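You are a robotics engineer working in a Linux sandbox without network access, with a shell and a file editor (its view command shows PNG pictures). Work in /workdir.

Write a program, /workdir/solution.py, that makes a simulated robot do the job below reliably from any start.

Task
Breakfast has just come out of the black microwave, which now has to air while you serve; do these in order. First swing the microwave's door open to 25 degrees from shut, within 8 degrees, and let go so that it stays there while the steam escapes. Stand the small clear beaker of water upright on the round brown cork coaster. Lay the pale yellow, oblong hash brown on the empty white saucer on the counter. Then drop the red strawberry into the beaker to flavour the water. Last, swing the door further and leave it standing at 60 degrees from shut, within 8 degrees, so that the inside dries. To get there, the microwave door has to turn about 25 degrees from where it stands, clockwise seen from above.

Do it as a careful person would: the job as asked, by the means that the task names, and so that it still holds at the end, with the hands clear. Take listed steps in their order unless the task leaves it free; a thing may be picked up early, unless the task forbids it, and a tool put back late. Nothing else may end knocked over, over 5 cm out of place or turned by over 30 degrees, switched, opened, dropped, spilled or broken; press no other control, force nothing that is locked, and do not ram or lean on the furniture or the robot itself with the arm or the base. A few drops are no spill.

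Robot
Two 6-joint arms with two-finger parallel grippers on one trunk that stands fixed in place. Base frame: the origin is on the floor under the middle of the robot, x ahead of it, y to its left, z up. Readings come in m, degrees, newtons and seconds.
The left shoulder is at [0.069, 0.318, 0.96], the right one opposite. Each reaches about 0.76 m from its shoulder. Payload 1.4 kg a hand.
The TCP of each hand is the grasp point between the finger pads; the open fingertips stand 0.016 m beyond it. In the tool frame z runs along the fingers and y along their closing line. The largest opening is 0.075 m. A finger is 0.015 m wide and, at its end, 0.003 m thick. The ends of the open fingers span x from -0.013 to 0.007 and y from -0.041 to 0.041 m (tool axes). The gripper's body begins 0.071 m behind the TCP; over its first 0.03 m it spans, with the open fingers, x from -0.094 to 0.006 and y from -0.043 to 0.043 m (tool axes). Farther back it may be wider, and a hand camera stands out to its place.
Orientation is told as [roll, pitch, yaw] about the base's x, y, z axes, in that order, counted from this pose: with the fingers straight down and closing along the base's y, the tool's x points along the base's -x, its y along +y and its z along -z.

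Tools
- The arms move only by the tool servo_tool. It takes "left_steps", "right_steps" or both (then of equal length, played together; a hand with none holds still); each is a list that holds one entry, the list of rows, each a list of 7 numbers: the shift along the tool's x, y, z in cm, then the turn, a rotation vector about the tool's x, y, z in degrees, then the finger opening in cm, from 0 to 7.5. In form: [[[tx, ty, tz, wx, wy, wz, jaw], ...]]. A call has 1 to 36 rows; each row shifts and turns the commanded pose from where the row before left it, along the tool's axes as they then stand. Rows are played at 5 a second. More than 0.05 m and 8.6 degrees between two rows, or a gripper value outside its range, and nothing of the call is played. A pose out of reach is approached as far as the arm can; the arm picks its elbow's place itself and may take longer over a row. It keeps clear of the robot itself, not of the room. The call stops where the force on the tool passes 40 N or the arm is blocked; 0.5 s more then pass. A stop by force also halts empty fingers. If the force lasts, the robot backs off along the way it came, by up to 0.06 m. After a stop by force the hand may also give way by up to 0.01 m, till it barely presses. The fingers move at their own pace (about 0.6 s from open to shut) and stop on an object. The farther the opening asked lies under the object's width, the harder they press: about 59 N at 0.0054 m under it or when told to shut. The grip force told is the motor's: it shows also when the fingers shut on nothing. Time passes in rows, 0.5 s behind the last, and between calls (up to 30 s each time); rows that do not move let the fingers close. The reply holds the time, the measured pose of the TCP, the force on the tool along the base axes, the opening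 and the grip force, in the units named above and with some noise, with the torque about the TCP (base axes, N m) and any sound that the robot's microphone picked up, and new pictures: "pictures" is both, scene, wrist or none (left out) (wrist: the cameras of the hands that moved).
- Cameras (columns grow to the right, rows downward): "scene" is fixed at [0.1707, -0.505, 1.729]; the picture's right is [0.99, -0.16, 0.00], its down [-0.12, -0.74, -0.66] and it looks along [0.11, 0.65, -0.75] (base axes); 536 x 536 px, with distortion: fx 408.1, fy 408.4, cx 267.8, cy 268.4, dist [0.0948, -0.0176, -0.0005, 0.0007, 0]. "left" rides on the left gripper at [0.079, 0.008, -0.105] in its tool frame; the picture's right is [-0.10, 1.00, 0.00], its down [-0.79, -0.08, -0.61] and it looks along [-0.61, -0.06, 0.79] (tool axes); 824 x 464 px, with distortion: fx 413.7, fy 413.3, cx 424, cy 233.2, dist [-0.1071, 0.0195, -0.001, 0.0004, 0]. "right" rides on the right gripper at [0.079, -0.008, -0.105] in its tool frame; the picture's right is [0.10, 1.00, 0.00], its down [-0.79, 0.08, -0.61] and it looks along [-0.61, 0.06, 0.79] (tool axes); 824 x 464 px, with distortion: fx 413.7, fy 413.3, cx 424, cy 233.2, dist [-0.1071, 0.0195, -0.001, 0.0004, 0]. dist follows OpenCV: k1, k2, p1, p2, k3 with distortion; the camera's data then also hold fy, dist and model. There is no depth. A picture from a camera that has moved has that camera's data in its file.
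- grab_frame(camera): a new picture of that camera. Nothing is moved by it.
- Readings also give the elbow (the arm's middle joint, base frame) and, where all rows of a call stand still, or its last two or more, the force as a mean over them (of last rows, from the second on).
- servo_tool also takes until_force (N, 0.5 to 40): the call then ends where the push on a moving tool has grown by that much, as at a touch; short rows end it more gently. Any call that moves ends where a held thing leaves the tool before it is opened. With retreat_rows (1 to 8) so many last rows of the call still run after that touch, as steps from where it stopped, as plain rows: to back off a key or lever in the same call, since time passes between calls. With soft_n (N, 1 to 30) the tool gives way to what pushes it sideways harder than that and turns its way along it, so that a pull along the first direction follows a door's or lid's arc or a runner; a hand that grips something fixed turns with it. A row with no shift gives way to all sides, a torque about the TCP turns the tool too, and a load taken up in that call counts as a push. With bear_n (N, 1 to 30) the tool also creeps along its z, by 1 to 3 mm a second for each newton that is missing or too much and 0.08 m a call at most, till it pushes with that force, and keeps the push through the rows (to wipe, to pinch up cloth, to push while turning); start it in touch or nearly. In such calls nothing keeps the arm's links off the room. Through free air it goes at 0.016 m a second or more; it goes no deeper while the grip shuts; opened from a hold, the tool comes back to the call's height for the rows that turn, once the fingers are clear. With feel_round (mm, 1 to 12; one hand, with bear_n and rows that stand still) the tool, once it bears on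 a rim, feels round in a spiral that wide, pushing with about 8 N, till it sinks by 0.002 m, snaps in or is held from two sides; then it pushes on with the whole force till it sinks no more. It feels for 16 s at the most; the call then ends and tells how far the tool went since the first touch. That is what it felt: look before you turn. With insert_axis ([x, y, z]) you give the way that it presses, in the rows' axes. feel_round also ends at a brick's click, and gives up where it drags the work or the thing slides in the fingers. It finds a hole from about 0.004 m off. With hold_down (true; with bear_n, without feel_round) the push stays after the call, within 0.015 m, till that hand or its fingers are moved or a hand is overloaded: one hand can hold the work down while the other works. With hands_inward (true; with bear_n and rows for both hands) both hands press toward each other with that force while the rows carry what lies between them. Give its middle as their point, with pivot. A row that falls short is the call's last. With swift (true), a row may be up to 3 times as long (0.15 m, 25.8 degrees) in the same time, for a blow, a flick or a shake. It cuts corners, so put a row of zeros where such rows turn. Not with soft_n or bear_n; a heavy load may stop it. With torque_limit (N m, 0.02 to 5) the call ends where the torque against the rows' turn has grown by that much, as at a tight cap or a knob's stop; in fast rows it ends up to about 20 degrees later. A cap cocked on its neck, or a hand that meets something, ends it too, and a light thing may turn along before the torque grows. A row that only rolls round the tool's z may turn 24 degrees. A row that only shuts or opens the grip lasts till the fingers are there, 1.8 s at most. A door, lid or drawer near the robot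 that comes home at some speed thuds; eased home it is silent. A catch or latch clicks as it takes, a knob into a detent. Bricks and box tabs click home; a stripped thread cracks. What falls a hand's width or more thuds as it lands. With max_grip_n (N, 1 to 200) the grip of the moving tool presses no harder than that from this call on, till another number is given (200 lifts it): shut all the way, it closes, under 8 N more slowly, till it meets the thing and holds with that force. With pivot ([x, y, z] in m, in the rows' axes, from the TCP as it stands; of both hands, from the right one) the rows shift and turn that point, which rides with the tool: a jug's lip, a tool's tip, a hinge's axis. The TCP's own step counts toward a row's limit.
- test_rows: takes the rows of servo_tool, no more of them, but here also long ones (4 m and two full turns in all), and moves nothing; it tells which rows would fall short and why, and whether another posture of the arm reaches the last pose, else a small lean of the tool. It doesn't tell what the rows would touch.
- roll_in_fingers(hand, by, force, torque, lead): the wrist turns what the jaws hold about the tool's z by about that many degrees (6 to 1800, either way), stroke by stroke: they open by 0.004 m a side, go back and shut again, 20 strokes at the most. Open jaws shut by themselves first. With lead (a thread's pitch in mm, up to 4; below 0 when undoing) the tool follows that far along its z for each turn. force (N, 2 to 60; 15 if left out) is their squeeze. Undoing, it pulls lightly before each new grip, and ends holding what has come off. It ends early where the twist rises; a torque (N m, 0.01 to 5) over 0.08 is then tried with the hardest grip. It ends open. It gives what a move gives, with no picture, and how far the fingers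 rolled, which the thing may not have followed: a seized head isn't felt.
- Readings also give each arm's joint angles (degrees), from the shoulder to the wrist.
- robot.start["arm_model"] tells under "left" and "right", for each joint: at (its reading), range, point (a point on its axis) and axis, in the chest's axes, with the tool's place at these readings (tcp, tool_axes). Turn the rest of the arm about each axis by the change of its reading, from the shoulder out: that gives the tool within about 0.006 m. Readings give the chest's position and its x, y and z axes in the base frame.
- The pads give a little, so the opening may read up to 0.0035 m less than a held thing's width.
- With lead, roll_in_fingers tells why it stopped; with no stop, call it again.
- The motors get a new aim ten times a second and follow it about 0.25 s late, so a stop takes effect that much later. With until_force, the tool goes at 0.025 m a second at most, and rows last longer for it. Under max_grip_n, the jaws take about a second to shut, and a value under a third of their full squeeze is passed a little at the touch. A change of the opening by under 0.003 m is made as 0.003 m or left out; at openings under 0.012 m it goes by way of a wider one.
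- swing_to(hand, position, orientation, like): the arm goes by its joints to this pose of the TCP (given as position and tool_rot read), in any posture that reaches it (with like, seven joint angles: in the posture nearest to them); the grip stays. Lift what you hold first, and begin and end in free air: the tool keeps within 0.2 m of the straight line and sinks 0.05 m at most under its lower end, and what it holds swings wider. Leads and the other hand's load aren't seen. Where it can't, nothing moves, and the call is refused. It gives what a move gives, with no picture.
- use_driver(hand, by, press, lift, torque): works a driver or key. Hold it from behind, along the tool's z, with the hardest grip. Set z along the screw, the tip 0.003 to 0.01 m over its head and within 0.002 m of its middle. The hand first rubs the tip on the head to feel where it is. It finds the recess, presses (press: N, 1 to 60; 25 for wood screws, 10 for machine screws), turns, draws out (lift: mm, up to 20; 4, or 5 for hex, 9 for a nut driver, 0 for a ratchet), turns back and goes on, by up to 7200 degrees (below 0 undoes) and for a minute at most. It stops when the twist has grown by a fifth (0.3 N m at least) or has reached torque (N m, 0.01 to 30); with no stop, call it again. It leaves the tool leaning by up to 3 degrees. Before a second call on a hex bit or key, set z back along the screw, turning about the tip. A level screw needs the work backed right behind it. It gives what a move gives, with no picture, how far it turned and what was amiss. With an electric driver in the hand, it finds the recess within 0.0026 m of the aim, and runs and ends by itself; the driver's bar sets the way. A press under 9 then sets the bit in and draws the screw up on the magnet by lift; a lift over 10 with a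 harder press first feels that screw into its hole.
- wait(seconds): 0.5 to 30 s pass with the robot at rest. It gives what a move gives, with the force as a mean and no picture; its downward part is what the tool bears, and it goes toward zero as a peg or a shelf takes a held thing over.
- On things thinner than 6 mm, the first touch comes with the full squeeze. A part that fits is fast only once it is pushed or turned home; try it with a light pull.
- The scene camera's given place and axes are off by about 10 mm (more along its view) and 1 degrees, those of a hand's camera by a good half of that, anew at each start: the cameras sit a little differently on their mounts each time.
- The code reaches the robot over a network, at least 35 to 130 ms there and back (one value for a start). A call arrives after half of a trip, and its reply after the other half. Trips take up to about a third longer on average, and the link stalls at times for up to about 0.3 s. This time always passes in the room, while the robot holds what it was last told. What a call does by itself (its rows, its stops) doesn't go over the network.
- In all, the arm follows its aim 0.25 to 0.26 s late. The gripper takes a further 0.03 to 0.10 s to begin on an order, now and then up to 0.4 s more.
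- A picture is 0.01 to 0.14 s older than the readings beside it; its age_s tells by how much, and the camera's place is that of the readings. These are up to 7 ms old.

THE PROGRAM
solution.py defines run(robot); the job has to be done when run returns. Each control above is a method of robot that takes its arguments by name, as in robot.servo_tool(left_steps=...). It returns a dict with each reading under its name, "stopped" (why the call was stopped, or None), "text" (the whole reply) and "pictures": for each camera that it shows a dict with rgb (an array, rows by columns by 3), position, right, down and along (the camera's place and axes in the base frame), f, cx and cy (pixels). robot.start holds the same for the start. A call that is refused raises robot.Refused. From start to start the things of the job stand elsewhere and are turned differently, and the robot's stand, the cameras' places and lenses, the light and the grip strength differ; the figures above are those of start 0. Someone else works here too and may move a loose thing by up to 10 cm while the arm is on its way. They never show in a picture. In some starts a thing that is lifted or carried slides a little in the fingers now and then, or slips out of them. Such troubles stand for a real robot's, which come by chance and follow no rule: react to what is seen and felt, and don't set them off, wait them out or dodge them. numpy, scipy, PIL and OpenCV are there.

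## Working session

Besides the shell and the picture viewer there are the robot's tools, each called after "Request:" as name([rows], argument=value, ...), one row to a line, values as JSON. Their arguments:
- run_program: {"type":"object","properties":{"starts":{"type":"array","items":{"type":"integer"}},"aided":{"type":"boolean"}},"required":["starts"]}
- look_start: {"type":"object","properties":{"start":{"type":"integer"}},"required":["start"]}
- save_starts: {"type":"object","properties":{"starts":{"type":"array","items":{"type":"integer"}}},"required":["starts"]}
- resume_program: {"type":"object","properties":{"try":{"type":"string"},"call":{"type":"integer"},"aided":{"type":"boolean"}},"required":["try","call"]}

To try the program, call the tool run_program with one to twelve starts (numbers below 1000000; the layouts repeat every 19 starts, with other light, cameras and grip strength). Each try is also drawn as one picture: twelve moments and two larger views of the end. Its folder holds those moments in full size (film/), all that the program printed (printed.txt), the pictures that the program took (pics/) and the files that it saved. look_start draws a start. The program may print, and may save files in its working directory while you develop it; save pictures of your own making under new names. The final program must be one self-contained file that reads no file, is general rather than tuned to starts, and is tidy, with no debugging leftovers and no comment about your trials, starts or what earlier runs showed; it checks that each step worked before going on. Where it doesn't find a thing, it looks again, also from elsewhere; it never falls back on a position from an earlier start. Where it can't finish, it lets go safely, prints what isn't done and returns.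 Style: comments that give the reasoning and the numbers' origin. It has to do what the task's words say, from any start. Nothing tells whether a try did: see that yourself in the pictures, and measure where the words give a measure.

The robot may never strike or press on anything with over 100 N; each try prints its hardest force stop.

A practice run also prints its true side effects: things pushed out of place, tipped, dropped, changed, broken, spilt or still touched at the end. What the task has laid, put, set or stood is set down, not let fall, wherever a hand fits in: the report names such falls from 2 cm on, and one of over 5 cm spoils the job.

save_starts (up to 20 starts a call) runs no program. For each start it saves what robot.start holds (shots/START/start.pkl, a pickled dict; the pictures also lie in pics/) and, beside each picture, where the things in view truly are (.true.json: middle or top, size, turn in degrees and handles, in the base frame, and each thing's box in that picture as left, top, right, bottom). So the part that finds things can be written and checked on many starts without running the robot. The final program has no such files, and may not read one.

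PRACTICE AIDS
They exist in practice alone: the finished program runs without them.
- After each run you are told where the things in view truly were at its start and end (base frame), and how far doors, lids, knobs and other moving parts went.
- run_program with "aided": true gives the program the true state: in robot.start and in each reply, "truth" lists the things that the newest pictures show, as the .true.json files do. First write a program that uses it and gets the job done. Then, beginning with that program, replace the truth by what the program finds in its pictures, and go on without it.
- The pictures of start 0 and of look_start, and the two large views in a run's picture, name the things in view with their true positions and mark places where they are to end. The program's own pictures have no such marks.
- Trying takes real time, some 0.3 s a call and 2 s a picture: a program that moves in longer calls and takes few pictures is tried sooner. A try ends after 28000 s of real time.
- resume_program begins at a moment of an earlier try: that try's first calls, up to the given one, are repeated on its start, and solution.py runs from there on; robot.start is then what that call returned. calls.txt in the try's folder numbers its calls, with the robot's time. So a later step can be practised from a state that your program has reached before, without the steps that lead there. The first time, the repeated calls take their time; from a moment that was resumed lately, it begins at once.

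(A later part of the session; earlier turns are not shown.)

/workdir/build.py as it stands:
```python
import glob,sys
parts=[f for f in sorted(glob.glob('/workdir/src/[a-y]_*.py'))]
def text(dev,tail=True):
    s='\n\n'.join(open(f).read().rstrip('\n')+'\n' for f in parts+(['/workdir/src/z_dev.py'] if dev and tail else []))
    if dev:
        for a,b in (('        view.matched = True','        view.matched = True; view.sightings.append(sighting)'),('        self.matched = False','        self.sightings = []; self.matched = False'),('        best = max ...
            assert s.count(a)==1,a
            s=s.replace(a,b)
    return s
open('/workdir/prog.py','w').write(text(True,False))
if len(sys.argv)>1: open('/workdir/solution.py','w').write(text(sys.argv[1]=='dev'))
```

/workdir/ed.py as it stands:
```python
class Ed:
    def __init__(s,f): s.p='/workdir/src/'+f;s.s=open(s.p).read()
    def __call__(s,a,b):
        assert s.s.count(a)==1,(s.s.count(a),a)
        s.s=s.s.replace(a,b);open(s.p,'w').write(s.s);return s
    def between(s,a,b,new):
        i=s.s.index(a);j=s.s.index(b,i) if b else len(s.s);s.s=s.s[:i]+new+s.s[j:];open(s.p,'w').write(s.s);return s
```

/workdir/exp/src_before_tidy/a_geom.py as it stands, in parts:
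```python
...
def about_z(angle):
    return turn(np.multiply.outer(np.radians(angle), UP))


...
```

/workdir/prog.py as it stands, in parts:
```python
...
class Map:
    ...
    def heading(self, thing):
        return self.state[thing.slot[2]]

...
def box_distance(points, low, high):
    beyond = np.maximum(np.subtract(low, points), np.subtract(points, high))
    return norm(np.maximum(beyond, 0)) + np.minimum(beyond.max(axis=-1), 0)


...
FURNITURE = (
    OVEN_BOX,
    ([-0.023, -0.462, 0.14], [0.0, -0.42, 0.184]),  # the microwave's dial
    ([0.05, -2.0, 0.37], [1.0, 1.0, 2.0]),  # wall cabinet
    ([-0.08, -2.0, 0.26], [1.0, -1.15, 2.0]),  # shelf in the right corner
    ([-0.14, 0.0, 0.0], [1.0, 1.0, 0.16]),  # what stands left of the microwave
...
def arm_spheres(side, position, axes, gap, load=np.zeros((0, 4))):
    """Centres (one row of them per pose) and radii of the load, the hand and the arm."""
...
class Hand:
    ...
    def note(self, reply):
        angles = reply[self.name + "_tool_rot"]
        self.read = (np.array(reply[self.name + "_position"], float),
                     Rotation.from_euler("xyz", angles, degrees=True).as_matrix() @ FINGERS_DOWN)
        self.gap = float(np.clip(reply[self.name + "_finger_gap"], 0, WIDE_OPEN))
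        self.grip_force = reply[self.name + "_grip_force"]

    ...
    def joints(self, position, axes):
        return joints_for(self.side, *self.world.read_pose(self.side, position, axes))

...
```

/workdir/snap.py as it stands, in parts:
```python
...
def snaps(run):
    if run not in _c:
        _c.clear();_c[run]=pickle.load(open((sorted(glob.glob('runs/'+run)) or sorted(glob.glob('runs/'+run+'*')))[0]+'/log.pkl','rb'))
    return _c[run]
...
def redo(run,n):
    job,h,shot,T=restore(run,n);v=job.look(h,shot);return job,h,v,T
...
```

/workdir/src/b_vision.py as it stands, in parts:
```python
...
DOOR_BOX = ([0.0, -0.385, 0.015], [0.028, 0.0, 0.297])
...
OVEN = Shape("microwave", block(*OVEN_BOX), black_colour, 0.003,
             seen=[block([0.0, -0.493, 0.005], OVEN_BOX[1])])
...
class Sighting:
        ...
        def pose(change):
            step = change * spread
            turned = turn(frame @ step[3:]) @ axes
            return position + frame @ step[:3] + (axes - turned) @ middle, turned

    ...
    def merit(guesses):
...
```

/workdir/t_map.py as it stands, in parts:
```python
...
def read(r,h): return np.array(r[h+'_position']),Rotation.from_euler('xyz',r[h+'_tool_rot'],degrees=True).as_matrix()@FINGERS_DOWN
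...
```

```bash
cd /workdir && awk '/>> pick_up hash/{f=1} />> pick_up straw/{f=0} f' runs/025_start5701/log.txt | awk '/>> set_down/{f=1} f' | sed 's/ true \[\]//' | cut -c1-175 | head -32; echo; grep -n -i "block\|holds the\|stopped" -B7 -A8 runs/025_start5703/log.txt | cut -c1-260 | head -50
```

```text
>> set_down 
 #93 t155.9 l n6 jaw0.0 [0.4919 0.2345 0.8904] err [-2.5  2.4 -4.9] 1.0 F [-6.1, 1.2, -2.8] gap 0.0522 5.7   
 #94 t156.7 l n1 jaw0.0 [0.493  0.2318 0.893 ] err [-1.4 -0.3 -2.3] 0.6 F [-2.1, 0.0, -1.5] gap 0.0522 6.4   
SETTLE 6.0 2.7 load
 #95 t157.5 l n1 jaw0.0 [0.493  0.232  0.8931] err [-1.4 -0.1 -2.2] 0.6 F [-0.1, -0.1, -1.7] gap 0.0522 6.0   
LOOK 20 l lev 0.8487 door 24.1 sauc v0.5 s1.00 f0.9 x0|  HELD hash brown [ 1.7 -0.  24.9] rot [ 2. -3. 87.] v0.7 s0.85
 #96 t162.4 l n17 jaw0.0 [0.3687 0.2401 0.9131] err [ 0.5 -2.   1.2] 0.6 F [-0.3, -0.1, 1.5] gap 0.0522 5.9   
SETTLE 2.3 2.3 load
 #97 t163.2 l n1 jaw0.0 [0.3687 0.2401 0.913 ] err [ 0.5 -2.   1.1] 0.6 F [-0.1, -0.3, 1.7] gap 0.0522 5.9   
LOOK 21 l lev 0.8486 door 24.1 sauc v0.5 s0.73 f0.8 x1|  HELD hash brown [ 1.1 -0.2 26.2] rot [ 0. -1. 77.] v0.7 s0.80
>> let_go 
 #98 t165.3 l n5 jaw0.0 [0.3701 0.2419 0.8954] err [ 1.1 -0.5  0.2] 0.3 F [-1.0, 1.4, -0.6] gap 0.0522 5.3   
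SETTLE 1.2 1.2 load
 #99 t166.9 l n5 jaw0.0 [0.3697 0.2425 0.8881] err [0.7 0.1 0.9] 0.3 F [0.7, -0.7, 0.9] gap 0.0522 6.4   
JAW 0.063 left true [0.3684 0.2456 0.8884] h76 t10 lean-0 z-level 0.0398
 #100 t168.5 l n2 jaw6.3 [0.3689 0.2423 0.8863] err [-0.1 -0.1 -0.9] 0.3 F [1.0, 0.2, 0.7] gap 0.0634 0.1   
 #101 t170.5 l n7 jaw6.3 [0.366  0.2356 0.9218] err [-1.3 -0.4 -0.8] 0.5 F [-1.2, 0.8, -2.3] gap 0.0634 0.1   
 #102 t171.7 l n2 jaw7.5 [0.3663 0.2354 0.9228] err [-1.  -0.6  0.2] 0.4 F [1.5, 0.0, -0.9] gap 0.0749 0.1   
>> confirm 
 #103 t172.5 l n1 jaw7.5 [0.3663 0.2354 0.9229] err [-1.  -0.6  0.3] 0.4 F [0.3, -0.1, -1.1] gap 0.0749 0.0   
LOOK 22 l lev 0.8485 door 24.1 sauc v0.7 s0.83 f1.0 x0| hash v1.0 s1.00 f1.0 x1|  

167- #111 t213.8 l n7 jaw6.3 [0.3755 0.3258 0.8899] err [-12.8 -16.7 -17.3] 3.8 F [-3.5, -11.1, -9.2] gap 0.0634 0.3   the left forearm leant on something, up to 19 N
168- #112 t215.1 l n2 jaw7.5 [0.3744 0.3253 0.8909] err [-13.9 -17.2 -16.3] 3.9 F [-1.9, -8.6, -8.4] gap 0.075 0.1   the left forearm leant on something, up to 17 N
169->> confirm 
170- #113 t215.9 l n1 jaw7.5 [0.3745 0.3254 0.8909] err [-13.8 -17.1 -16.3] 3.9 F [-3.7, -9.3, -7.8] gap 0.075 0.0   the left forearm leant on something, up to 13 N
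171-LOOK 25 l lev 0.8504 door 24.2 hash v1.0 s0.91 f1.0 x6|  
172->> pick_up strawberry
173-PLAN strawberry 1.5 left [180   0  30  10   0]
174: #114 t220.4 l n31 jaw7.5 [0.3777 0.3249 0.8972] err [ 58.7 272.5 -17.8] 125.4 F [-1.8, -2.8, -1.1] gap 0.075 0.0  stopped in row 3 (left hand): the arm was blocked; the commanded pose is now the measured one the left forearm leant on something, up to 20 N
175:!! pick_up the left arm was stopped: stopped in row 3 (left hand): the arm was blocked; the commanded pose is now the measured one
176->> pick_up strawberry
177-PLAN strawberry 2.1 left [  0  24 -10   0   0]
178- #115 t257.4 l n32 jaw7.5 [0.3316 0.0612 0.919 ] err [-0.3  1.9  0.7] 0.6 F [-5.3, 6.7, -2.6] gap 0.075 0.0   stops so far: 1
179- #116 t258.6 l n2 jaw5.5 [0.3324 0.0605 0.9199] err [0.5 1.2 1.6] 0.4 F [-2.0, 2.2, -0.5] gap 0.055 0.0 {'max_grip_n': 200}  stops so far: 1
180- #117 t259.5 l n1 jaw5.5 [0.3324 0.0605 0.9199] err [0.5 1.2 1.6] 0.4 F [-1.5, 1.4, 0.2] gap 0.055 0.1   stops so far: 1
181-LOOK 26 l lev 0.8507 door 24.2 coas v0.5 s1.00 f1.0 x0| stra v1.0 s0.97 f0.9 x1| beak v0.8 s0.96 f0.8 x9|  
182- #118 t261.6 l n5 jaw5.5 [0.3349 0.0623 0.9012] err [0.3 0.3 2.1] 0.4 F [0.0, -1.0, 1.6] gap 0.055 0.0 {'until_force': 22.0}  stops so far: 1
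183- #119 t262.5 l n1 jaw5.5 [0.3344 0.0625 0.8983] err [-0.2  0.5 -0.8] 0.3 F [-2.9, 2.2, 1.8] gap 0.055 0.1   stops so far: 1
```

```bash
cd /workdir && grep -l "leant" runs/0[12]*/log.txt | tr '\n' ' '; echo; sed -n 148,167p runs/025_start5703/log.txt | sed 's/ true \[\]//' | cut -c1-200; awk '/>> pick_up hash/{f=1} />> set_down/{f=0} f' runs/025_start5701/log.txt | tail -12 | cut -c1-150; sed -n 95,215p src/d_room.py
```

```text
runs/025_start5703/log.txt 
 #99 t186.9 l n1 jaw0.0 [0.4929 0.187  0.8874] err [ 0.1  0.3 -0.9] 0.3 F [2.3, 0.0, -1.9] gap 0.0527 3.8   
SETTLE 9.0 1.0 load
 #100 t187.8 l n1 jaw0.0 [0.4929 0.187  0.8874] err [ 0.1  0.3 -0.9] 0.3 F [3.0, -0.5, -1.1] gap 0.0527 3.7   
LOOK 23 l lev 0.8507 door 24.2 coas v0.3 s1.00 f0.9 x0| beak v0.4 s0.93 f-0.2 x2|  HELD hash brown [-3.1 -0.2 22.6] rot [  7.  -5. 100.] v0.7 s0.74
 #101 t200.9 l n36 jaw0.0 [0.4151 0.2886 0.926 ] err [ 16.3 -37.4  22. ] 13.1 F [-4.5, -1.0, -1.4] gap 0.0521 6.1   
 #102 t202.5 l n5 jaw0.0 [0.3975 0.3265 0.9044] err [-1.3  0.5  0.4] 0.4 F [-2.1, -1.5, -1.2] gap 0.052 5.4   
SETTLE 1.5 1.5 load
 #103 t203.3 l n1 jaw0.0 [0.3975 0.3265 0.9043] err [-1.3  0.5  0.3] 0.5 F [-1.1, -1.8, 0.1] gap 0.052 5.7   
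LOOK 24 l lev 0.8503 door 24.2 sauc v0.5 s1.00 f1.3 x5|  HELD hash brown [-2.1 -1.  22.7] rot [ 10.  -4. 134.] v0.7 s0.60
>> let_go 
 #104 t205.9 l n7 jaw0.0 [0.4001 0.3296 0.8879] err [ 2.8 -0.9  5.4] 0.8 F [-1.2, -1.4, 2.1] gap 0.052 5.3   
 #105 t206.7 l n1 jaw0.0 [0.3999 0.3297 0.8876] err [ 2.6 -0.8  5.1] 0.8 F [-2.1, -3.5, 4.5] gap 0.052 5.4   the left wrist leant on something, up to 5 N
 #106 t207.5 l n1 jaw0.0 [0.3998 0.3296 0.8874] err [ 2.5 -0.9  4.9] 1.0 F [-0.5, -3.0, 6.1] gap 0.052 5.2   the left wrist leant on something, up to 5 N
 #107 t208.4 l n1 jaw0.0 [0.3997 0.3298 0.8869] err [ 2.4 -0.7  4.4] 1.1 F [-1.5, -4.8, 6.0] gap 0.052 4.8   
 #108 t209.2 l n1 jaw0.0 [0.3997 0.3297 0.8866] err [ 2.4 -0.8  4.1] 1.0 F [-0.3, -3.4, 7.6] gap 0.052 5.6   the left forearm leant on something, up to 4 N
SETTLE 6.1 4.8 load
 #109 t210.8 l n4 jaw0.0 [0.4001 0.3296 0.8819] err [ 2.8 -0.8  7.4] 1.5 F [-6.1, -5.1, 6.3] gap 0.0524 4.8   the left forearm leant on something, up to 11 N
JAW 0.063 left true [0.4021 0.3356 0.8924] h125 t26 lean-1 z-level 0.0421
 #110 t211.8 l n2 jaw6.3 [0.3977 0.3308 0.8751] err [0.4 0.4 0.6] 0.5 F [-3.3, -4.5, 5.8] gap 0.0634 0.0   the left forearm leant on something, up to 16 N
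 #111 t213.8 l n7 jaw6.3 [0.3755 0.3258 0.8899] err [-12.8 -16.7 -17.3] 3.8 F [-3.5, -11.1, -9.2] gap 0.0634 0.3   the left forearm leant on something, up to 19 N
 #81 t143.6 l n1 jaw5.7 [0.4932 0.232  0.8702] err [1.1 0.1 1.1] 0.5 F [-1.0, -0.2, 1.1] gap 0.0569 0.1 {'max_grip_n': 200}  
 #82 t144.4 l n1 jaw6.2 [0.4933 0.232  0.8701] err [1.2 0.1 1. ] 0.5 F [0.0, 0.4, 2.0] gap 0.0619 0.1 {'max_grip_n': 200}  
 #83 t145.2 l n1 jaw5.6 [0.4928 0.2322 0.87  ] err [0.7 0.3 0.9] 0.5 F [0.3, 0.3, 2.0] gap 0.0562 0.2 {'max_grip_n': 200}  
 #84 t146.2 l n1 jaw6.2 [0.4952 0.2317 0.8708] err [ 3.1 -0.2  1.7] 1.0 F [1.2, 0.4, 2.7] gap 0.0619 0.1 {'max_grip_n': 200}  
 #85 t147.2 l n1 jaw5.6 [0.4938 0.2321 0.8702] err [1.7 0.2 1.1] 0.7 F [0.2, -0.4, 2.3] gap 0.0558 0.0 {'max_grip_n': 200}  
 #86 t148.0 l n1 jaw6.1 [0.4957 0.2329 0.8705] err [3.6 1.  1.4] 1.1 F [-1.9, -0.5, 2.1] gap 0.0608 0.0 {'max_grip_n': 200}  
 #87 t149.0 l n1 jaw5.5 [0.4947 0.2324 0.8704] err [2.6 0.5 1.3] 0.8 F [1.4, -1.1, 2.5] gap 0.0547 0.1 {'max_grip_n': 200}  
 #88 t150.0 l n1 jaw6.0 [0.4949 0.2326 0.8706] err [2.8 0.7 1.5] 1.0 F [-0.9, 0.3, 2.0] gap 0.0598 0.0 {'max_grip_n': 200}  
 #89 t151.0 l n1 jaw5.4 [0.4948 0.2327 0.8706] err [2.7 0.8 1.5] 0.9 F [-1.7, -0.6, 1.2] gap 0.054 0.7 {'max_grip_n': 200}  
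 #90 t151.8 l n1 jaw5.9 [0.4949 0.2327 0.8706] err [2.8 0.8 1.5] 0.9 F [-0.7, 0.5, 2.1] gap 0.059 0.1 {'max_grip_n': 200}  
 #91 t152.6 l n1 jaw5.3 [0.4944 0.2328 0.8705] err [2.3 0.9 1.4] 0.8 F [-1.6, 0.2, 1.0] gap 0.0522 5.9 {'max_grip_n': 200}  
 #92 t154.1 l n2 jaw0.0 [0.4944 0.232  0.8703] err [2.3 0.1 1.2] 0.8 F [-1.2, 0.0, 1.7] gap 0.0518 21.3 {'max_grip_n': 1.54}  
                        [-1, 0], [radius, height])


# The kitchen in the microwave's axes (low and high corner), measured in the scene pictures.
FURNITURE = (
    OVEN_BOX,
    ([-0.023, -0.462, 0.14], [0.0, -0.42, 0.184]),  # the microwave's dial
    ([0.05, -2.0, 0.37], [1.0, 1.0, 2.0]),  # wall cabinet
    ([-0.08, -2.0, 0.26], [1.0, -1.15, 2.0]),  # shelf in the right corner
    ([-0.14, 0.0, 0.0], [1.0, 1.0, 0.16]),  # what stands left of the microwave
    ([-2.0, 0.12, -1.0], [1.0, 1.0, 2.0]),  # left wall
    ([-2.0, -0.6, -1.0], [-0.60, 1.0, 0.36]),  # stove and kettle behind the left arm
)
COUNTER_BOX = ([-0.185, -2.0, -1.0], [1.0, 1.0, 0.0])
BEAKER_MARGIN = 0.01  # a touch on its rim tips it, so it gets room for all errors together
# The robot's own stand (base frame): the plate under the arms and the camera mast.
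ROBOT_STAND = (([-0.3, -0.5, 0.0], [0.13, 0.5, 0.9]), ([-0.03, -0.03, 0.0], [0.03, 0.03, 2.0]))

# The hand as spheres (x, y, z, radius) in tool axes, from the given sizes and from pictures.
# A finger's sections: z, far edge x (the near edge is at 0.007) and thickness.
FINGER_SECTIONS = ((0.0145, -0.005, 0.003), (0.007, -0.011, 0.005), (-0.003, -0.019, 0.007),
                   (-0.012, -0.026, 0.009), (-0.021, -0.035, 0.012), (-0.031, -0.045, 0.016),
                   (-0.042, -0.059, 0.020), (-0.053, -0.077, 0.023))
FINGER_SPHERES = np.array([[x, thick / 2, z, thick / 2] for z, far, thick in FINGER_SECTIONS
                           for x in (0.007 - thick / 2, far + thick / 2)]
                          + [[x, 0.013, -0.064, 0.013] for x in (-0.035, -0.083)]  # its base
                          + [[x, 0.021, -0.062, 0.006] for x in (0.002, -0.089)])  # and outer corners
BODY_SPHERES = np.array([[x, y, -0.082, 0.022] for x in (-0.075, -0.044, -0.013) for y in (-0.024, 0.024)]
                        + [[-0.044, 0, -0.125, 0.036], [-0.044, 0, -0.166, 0.036],  # wrist motors
                           [0.02, 0, -0.12, 0.022], [0.055, 0, -0.12, 0.022], [0.091, 0, -0.118, 0.029]])


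def arm_spheres(side, position, axes, gap, load=np.zeros((0, 4))):
    """Centres (one row of them per pose) and radii of the load, the hand and the arm."""
    finger = FINGER_SPHERES + [0, gap / 2, 0, 0]
    tool = np.concatenate([load, finger, finger * [1, -1, 1, 1], BODY_SPHERES])
    chain = Chain(side, joints_for(side, position, axes))
    links = [(chain.wrist - 0.06 * chain.flap, 0.04), (chain.knuckle, 0.04)]
    links += [(chain.knuckle + share * (chain.bend - chain.knuckle), 0.036) for share in (0.2, 0.4, 0.6, 0.8)]
    links += [(chain.elbow + share * (chain.shoulder - chain.elbow), 0.045) for share in np.linspace(0, 1, 5)]
    centres = np.concatenate([position[:, None] + tool[:, :3] @ np.swapaxes(axes, 1, 2),
                              np.stack([centre for centre, _ in links], axis=1)], axis=1)
    return centres, np.concatenate([tool[:, 3], [radius for _, radius in links]])


def load_spheres(shape, position, axes):
    """A held thing at this pose in the tool, as small spheres on its surface."""
    points = shape.points[::max(len(shape.points) // 24, 1)] @ axes.T + position
    if shape is BEAKER:  # its points are two rings, so the wall between them is added
        points = np.concatenate([points, (points[:12] + points[12:]) / 2])
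    return np.concatenate([points, np.full((len(points), 1), 0.001)], axis=1)


class Room:
    """Answers how far an arm is from everything that it must not touch."""
    # Before the microwave is found, it is taken to stand as near as the arms have room for.
    NEAREST_OVEN = (np.array([0.42, 0.80, COUNTER_HEIGHT]), np.eye(3))

    def __init__(self, world):
        self.world = world
        self.clutter = None

    def distance(self, points, without, door_angles):
        world = self.world
        hinge, axes = world.pose(OVEN) if world.oven.known else self.NEAREST_OVEN
        local = (points - hinge) @ axes
        parts = [box_distance(local, *box) for box in FURNITURE]
        on_door = local @ about_z(-door_angles)
        parts.append(box_distance(on_door, *DOOR_BOX))
        if HANDLE not in without:
            parts.append(post_distance(on_door, HANDLE_AT + HANDLE_FOOT * UP, HANDLE_RADIUS,
                                       HANDLE_TOP - HANDLE_FOOT))
        for thing in world.standing():
            if thing.shape not in without:
                shape = thing.shape
                position, turned = world.pose(shape)
                if shape is HASH_BROWN:
                    parts.append(box_distance((points - position) @ turned,
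                                              shape.points.min(axis=0), shape.points.max(axis=0)))
                else:
                    parts.append(post_distance(points, position, shape.radius, shape.height)
                                 - BEAKER_MARGIN * (shape is BEAKER))
        # Before the survey, anything as tall as the beaker may stand anywhere on the counter.
        parts.append(self.clutter.distance(points) if self.clutter else
                     box_distance(local, COUNTER_BOX[0], [1.0, 1.0, BEAKER.height]))
        return np.min(parts, axis=0), box_distance(local, *COUNTER_BOX)

    def clearance(self, hand, position, axes, gap=None, load=None, without=(), door_angles=None):
        """The least distance for each tool pose.

        The fingers and their load are meant to come close to the counter, so for them it
        counts as 0.015 farther away than it is, as long as they are above it.
        """
        load = hand.load_spheres() if load is None else load
        centres, radii = arm_spheres(hand.side, position, axes, hand.gap if gap is None else gap, load)
        door_angles = self.world.door_angle if door_angles is None else door_angles
        others, counter = self.distance(centres, without, door_angles)
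        counter = counter - radii
        gripping = len(load) + 2 * len(FINGER_SPHERES)
        counter[:, :gripping] += 0.015 * (counter[:, :gripping] > -0.004)
        parts = [others - radii, counter]
        # The robot itself: its stand, the other arm, and the hand against its own upper arm.
        parts += [box_distance(centres[:, :-2], *box) - radii[:-2] for box in ROBOT_STAND]
        other_centres, other_radii = hand.other.spheres()
        thick = other_radii > 0.01
        parts += [norm(centres - centre) - radii - radius - 0.02
                  for centre, radius in zip(other_centres[0, thick], other_radii[thick])]
        parts += [norm(centres[:, :-11] - centres[:, link, None]) - radii[:-11] - radii[link]
                  for link in (-1, -2, -3, -4)]
        return np.min([part.min(axis=1) for part in parts], axis=0)
```

View /workdir/runs/025_start5703/film.png

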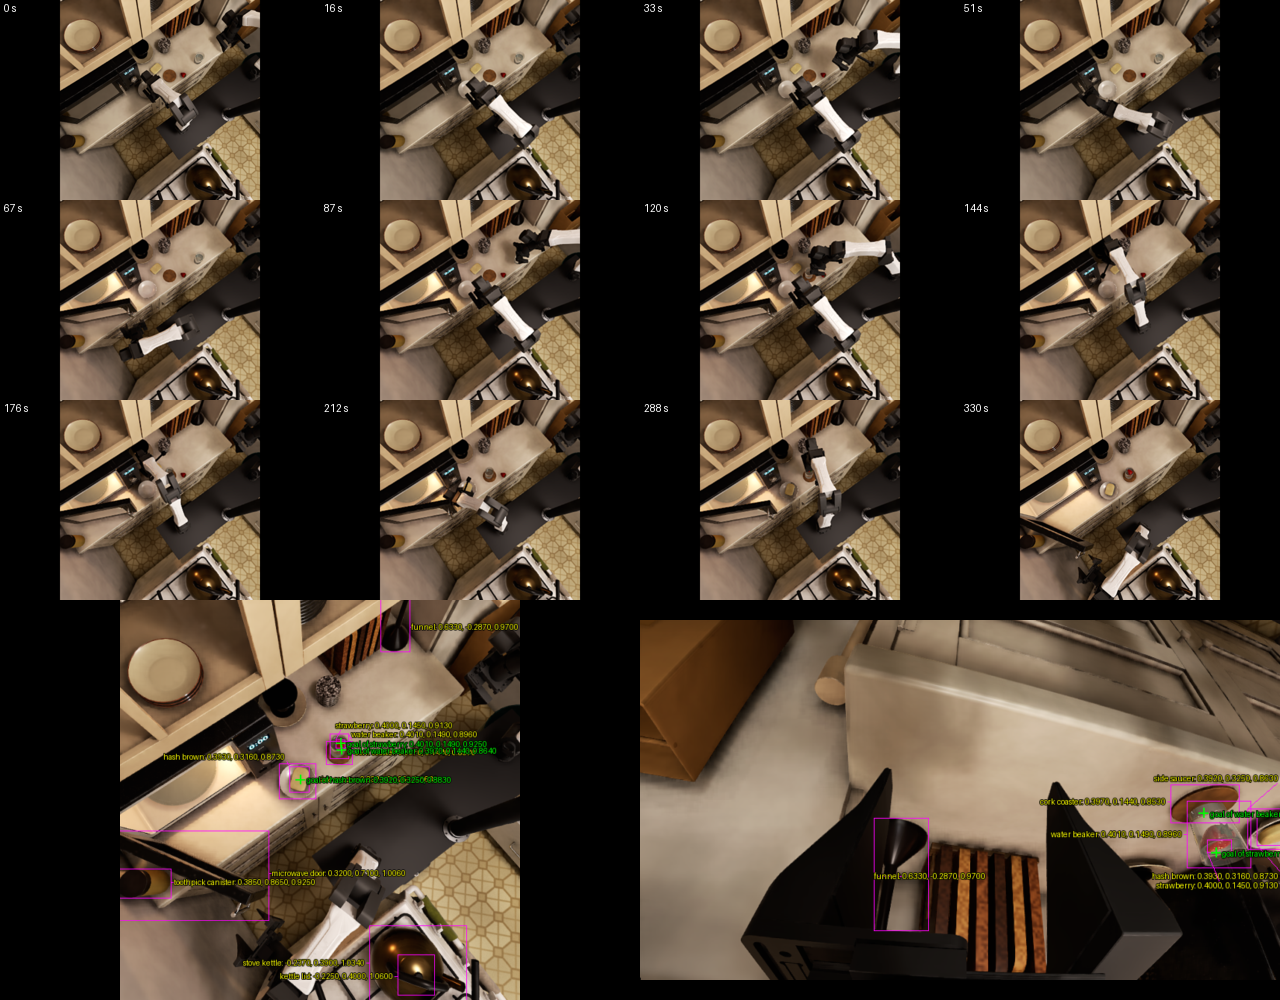

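```bash
cd /workdir && python - <<'E'
from ed import Ed
import re
s=open('build.py').read()
s=s.replace("('        best = max(fits,','        view.held = best = max(fits,')","('    best = max(fits,','    view.held = best = max(fits,'),('    merits = merit(guesses)','    merits = merit(guesses); view.held = type(\"S\", (), dict(visible=1, support=merits.max()))')")
open('build.py','w').write(s)
E
python build.py; ls runs/025_start5703/film; cat > tmp_a.py <<'E'
from snap import *
np.set_printoptions(precision=3,suppress=True,linewidth=200)
st,L,S=snaps('025_start5703')
job,h,v,T=redo('025_start5703',24);w=job.world;print('hinge',w.pose(OVEN)[0],w.heading(w.oven))
for i in (103,104,108,109,110,111,113,114):
    r=L[i-1][1];h.note(r);p,R=h.pose
    c,rad=arm_spheres(1,p[None],R[None],h.gap)
    hinge,ax=w.pose(OVEN);loc=(c[0]-hinge)@ax
    d=[box_distance(loc,*b)-rad for b in FURNITURE[:3]]+[box_distance(loc@about_z(-w.door_angle),*DOOR_BOX)-rad]
    print(i,r['left_joint angles'],'model',h.joints(p[None],R[None])[0].round(0),[(round(x.min(),3),int(x.argmin())-len(rad)) for x in d])
print(c[0,-16:-4],rad[-16:-4]);print(L[110][1]['text'][-400:])
E
python tmp_a.py | sed 's/np.float64//g'; grep -n "class Chain" -B32 -A45 src/a_geom.py
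```

```text
00_0s.png
01_16s.png
02_33s.png
03_51s.png
04_67s.png
05_87s.png
06_120s.png
07_144s.png
08_176s.png
09_212s.png
10_288s.png
11_330s.png
hinge [0.482 0.819 0.85 ] -0.6221547580073936
103 [-17.8, 8.7, 0.0, 116.5, 49.6, 77.0, 108.8] model [-18.   9. 116.  50.  77. 109.] [((0.027), -12), ((0.026), -24), ((0.159), -11), ((0.018), -22)]
104 [-22.3, 11.9, 0.0, 120.3, 41.8, 68.2, 100.2] model [-22.  12. 120.  42.  68. 100.] [((0.032), -12), ((0.033), -12), ((0.178), -12), ((-0.001), -15)]
108 [-22.6, 12.0, 0.0, 120.6, 41.4, 67.7, 99.7] model [-23.  12. 121.  41.  68. 100.] [((0.033), -12), ((0.033), -12), ((0.179), -12), ((-0.002), -15)]
109 [-22.8, 12.6, 0.0, 121.5, 39.8, 67.1, 99.7] model [-23.  13. 121.  40.  67. 100.] [((0.033), -12), ((0.032), -12), ((0.183), -12), ((-0.003), -15)]
110 [-22.7, 13.2, 0.0, 121.9, 39.4, 68.3, 99.7] model [-23.  13. 122.  39.  68. 100.] [((0.033), -12), ((0.032), -12), ((0.19), -12), ((-0.002), -15)]
111 [-23.5, 10.6, 0.0, 120.9, 47.9, 68.2, 96.6] model [-24.  11. 121.  48.  68.  97.] [((0.047), -12), ((0.044), -12), ((0.186), -12), ((-0.007), -11)]
113 [-23.5, 10.5, 0.0, 120.8, 48.2, 68.2, 96.7] model [-24.  11. 121.  48.  68.  97.] [((0.048), -12), ((0.045), -12), ((0.185), -12), ((-0.007), -11)]
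114 [-23.2, 10.0, 0.0, 119.8, 49.0, 68.1, 96.6] model [-23.  10. 120.  49.  68.  97.] [((0.047), -12), ((0.039), -24), ((0.179), -12), ((-0.005), -11)]
[[0.334 0.409 1.003]
 [0.326 0.424 1.041]
 [0.367 0.359 1.025]
 [0.385 0.332 1.039]
 [0.404 0.304 1.052]
 [0.381 0.45  1.043]
 [0.325 0.424 1.115]
 [0.29  0.407 1.146]
 [0.255 0.391 1.176]
 [0.22  0.375 1.207]
 [0.186 0.359 1.237]
 [0.117 0.327 1.22 ]] [0.036 0.036 0.022 0.022 0.029 0.04  0.04  0.036 0.036 0.036 0.036 0.045]
que: [0.05, -0.04, -0.03]
right_finger_gap: 0.075
right_grip_force: 0.0
right_joint angles: [16.7, -26.2, 0.0, 109.8, 75.9, 94.1, 2.2]
right_elbow: [-0.033, -0.3281, 1.1968]
left joints allow a turn about the tool's z of: [230.0, -20.0]
the left forearm leant on something, up to 19 N
chest position: [-0.0, -0.0002, 0.96]
chest axes: [[1.0, 0.0, 0.0001], [0.0, 1.0, 0.0003], [-0.0001, -0.0003, 1.0]]
78-
79-def joined(poses):
80-    """One array of positions and one of axes from a list of such pairs."""
81-    return np.concatenate([pose[0] for pose in poses]), np.concatenate([pose[1] for pose in poses])
82-
83-
84-def backed_off(pose, distance):
85-    """The tool pose drawn back along its fingers."""
86-    return pose[0] - distance * pose[1][..., 2], pose[1]
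87-
88-
89-def raised(pose, height):
90-    return pose[0] + height * UP, pose[1]
91-
92-
93-def heading_of(axes):
94-    return np.degrees(np.arctan2(axes[..., 1, 0], axes[..., 0, 0]))
95-
96-
97-# --------------------------------------------------------------------------- kinematics
98-# Link lengths and ranges are those of robot.start["arm_model"], turned back to zero angles.
99-# The third of its seven joints is fixed and left out. side is +1 (left) or -1 (right).
100-
101-SHOULDER = np.array([0.06, 0.30, 0.96])  # on the first joint's axis
102-SHOULDER_AHEAD, UPPER_ARM, FOREARM, FOREARM_ASIDE, WRIST_LINK = 0.02, 0.264, 0.245, 0.06, 0.074
103-WRIST_TO_TCP = np.array([0.044, 0.0, 0.1663])  # tool axes
104-JOINT_STOPS = np.array([[-148.0, -88.0, 2.0, -88.0, 2.0, -118.0], [173.0, 118.0, 175.0, 88.0, 178.0, 118.0]])
105-# Plans keep off the stops, and off the stretched elbow and wrist, where the arm gets unsteady.
106-JOINT_LOW = np.array([-145.0, -85.0, 26.0, -86.0, 14.0, -116.0])
107-JOINT_HIGH = np.array([170.0, 115.0, 170.0, 86.5, 166.0, 116.0])
108-
109-
110:class Chain:
111-    """The places and axes of an arm's joints at the joint angles q (one row per posture)."""
112-
113-    def __init__(self, side, q):
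114-        q = np.radians(np.atleast_2d(q))
115-        sin, cos = (lambda a: np.sin(a)[:, None]), (lambda a: np.cos(a)[:, None])
116-        out = np.stack([np.cos(q[:, 0]), -side * np.sin(q[:, 0]), 0 * q[:, 0]], axis=-1)
117-        across = np.cross(UP, out)
118-        fore, pitch = q[:, 1] + q[:, 2], q[:, 1] + q[:, 2] + q[:, 3]
119-        link = sin(pitch) * out + cos(pitch) * UP
120-        self.flap = cos(pitch) * out - sin(pitch) * UP  # along the fifth joint's axis
121-        self.base = SHOULDER * [1, side, 1] + 0 * out
122-        self.shoulder = self.base + SHOULDER_AHEAD * out
123-        self.elbow = self.shoulder + UPPER_ARM * (sin(q[:, 1]) * out + cos(q[:, 1]) * UP)
124-        self.bend = self.elbow - FOREARM_ASIDE * (cos(fore) * out - sin(fore) * UP)
125-        self.knuckle = self.bend + FOREARM * (sin(fore) * out + cos(fore) * UP)
126-        self.wrist = self.knuckle + WRIST_LINK * link
127-        z = sin(q[:, 4]) * link - side * cos(q[:, 4]) * across
128-        x = cos(q[:, 5]) * self.flap - side * sin(q[:, 5]) * np.cross(z, self.flap)
129-        self.axes = np.stack([x, np.cross(z, x), z], axis=-1)
130-        self.tcp = self.wrist + self.axes @ WRIST_TO_TCP
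131-        self.joint_axes = np.stack([0 * out - side * UP, across, across, across,
132-                                    -side * self.flap, -side * z], axis=1)
133-        self.joint_points = np.stack([self.base, self.shoulder, self.elbow, self.knuckle,
134-                                      self.wrist, self.wrist], axis=1)
135-
136-    def jacobian(self):
137-        """Turn and shift of the TCP (6 rows) for a radian of each joint (6 columns)."""
138-        shift = np.cross(self.joint_axes, self.tcp[:, None] - self.joint_points)
139-        return np.swapaxes(np.concatenate([self.joint_axes, shift], axis=-1), 1, 2)
140-
141-
142-def joints_for(side, tcp, axes):
143-    """Joint angles for tool poses, elbow up. Out of reach, the elbow comes out stretched."""
144-    wrist = tcp - axes @ WRIST_TO_TCP - SHOULDER * [1, side, 1]
145-    azimuth = np.arctan2(wrist[:, 1], wrist[:, 0])
146-    out = np.stack([np.cos(azimuth), np.sin(azimuth), 0 * azimuth], axis=-1)
147-    x, z = axes[..., 0], axes[..., 2]
148-    pitch = np.arctan2(dot(z, out), z[..., 2]) % (2 * np.pi)
149-    flap = np.cos(pitch)[:, None] * out - np.sin(pitch)[:, None] * UP
150-    q5 = np.arccos(np.clip(-side * dot(z, np.cross(UP, out)), -1, 1))
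151-    q6 = np.arctan2(-side * dot(np.cross(flap, x), z), dot(flap, x))
152-    ahead = dot(wrist, out) - SHOULDER_AHEAD - WRIST_LINK * np.sin(pitch)
153-    above = wrist[:, 2] - WRIST_LINK * np.cos(pitch)
154-    fore = np.hypot(FOREARM, FOREARM_ASIDE)
155-    bend = np.arccos(np.clip((ahead ** 2 + above ** 2 - UPPER_ARM ** 2 - fore ** 2)
```

```bash
cd /workdir && ls && wc -l src/*.py
```

```text
build.py
chk.py
chk2.py
col.py
dbg.py
dev.py
ed.py
err.py
err2.py
err3.py
exp
fake.py
fing.py
fric.py
fric2.py
o1.txt
o2.txt
o3.txt
ov.py
pics
pose.py
poses.pkl
prog.py
runs
shape.py
shapes.pkl
shots
snap.py
solution.py
src
start0
summ.py
t_b.py
t_cl.py
t_cm.py
t_cov.py
t_door.py
t_fit.py
t_hand.py
t_map.py
t_mem.py
t_plans.py
t_prof.py
t_rep.py
t_sc.py
t_seq.py
t_st.py
t_tilt.py
t_tilt2.py
t_tilt3.py
tilt.pkl
tmp.pkl
tmp_a.py
tmp_b.py
v
   208 src/a_geom.py
   500 src/b_vision.py
   351 src/c_map.py
   204 src/d_room.py
   302 src/e_hand.py
   630 src/f_job.py
    90 src/z_dev.py
  2285 total
```

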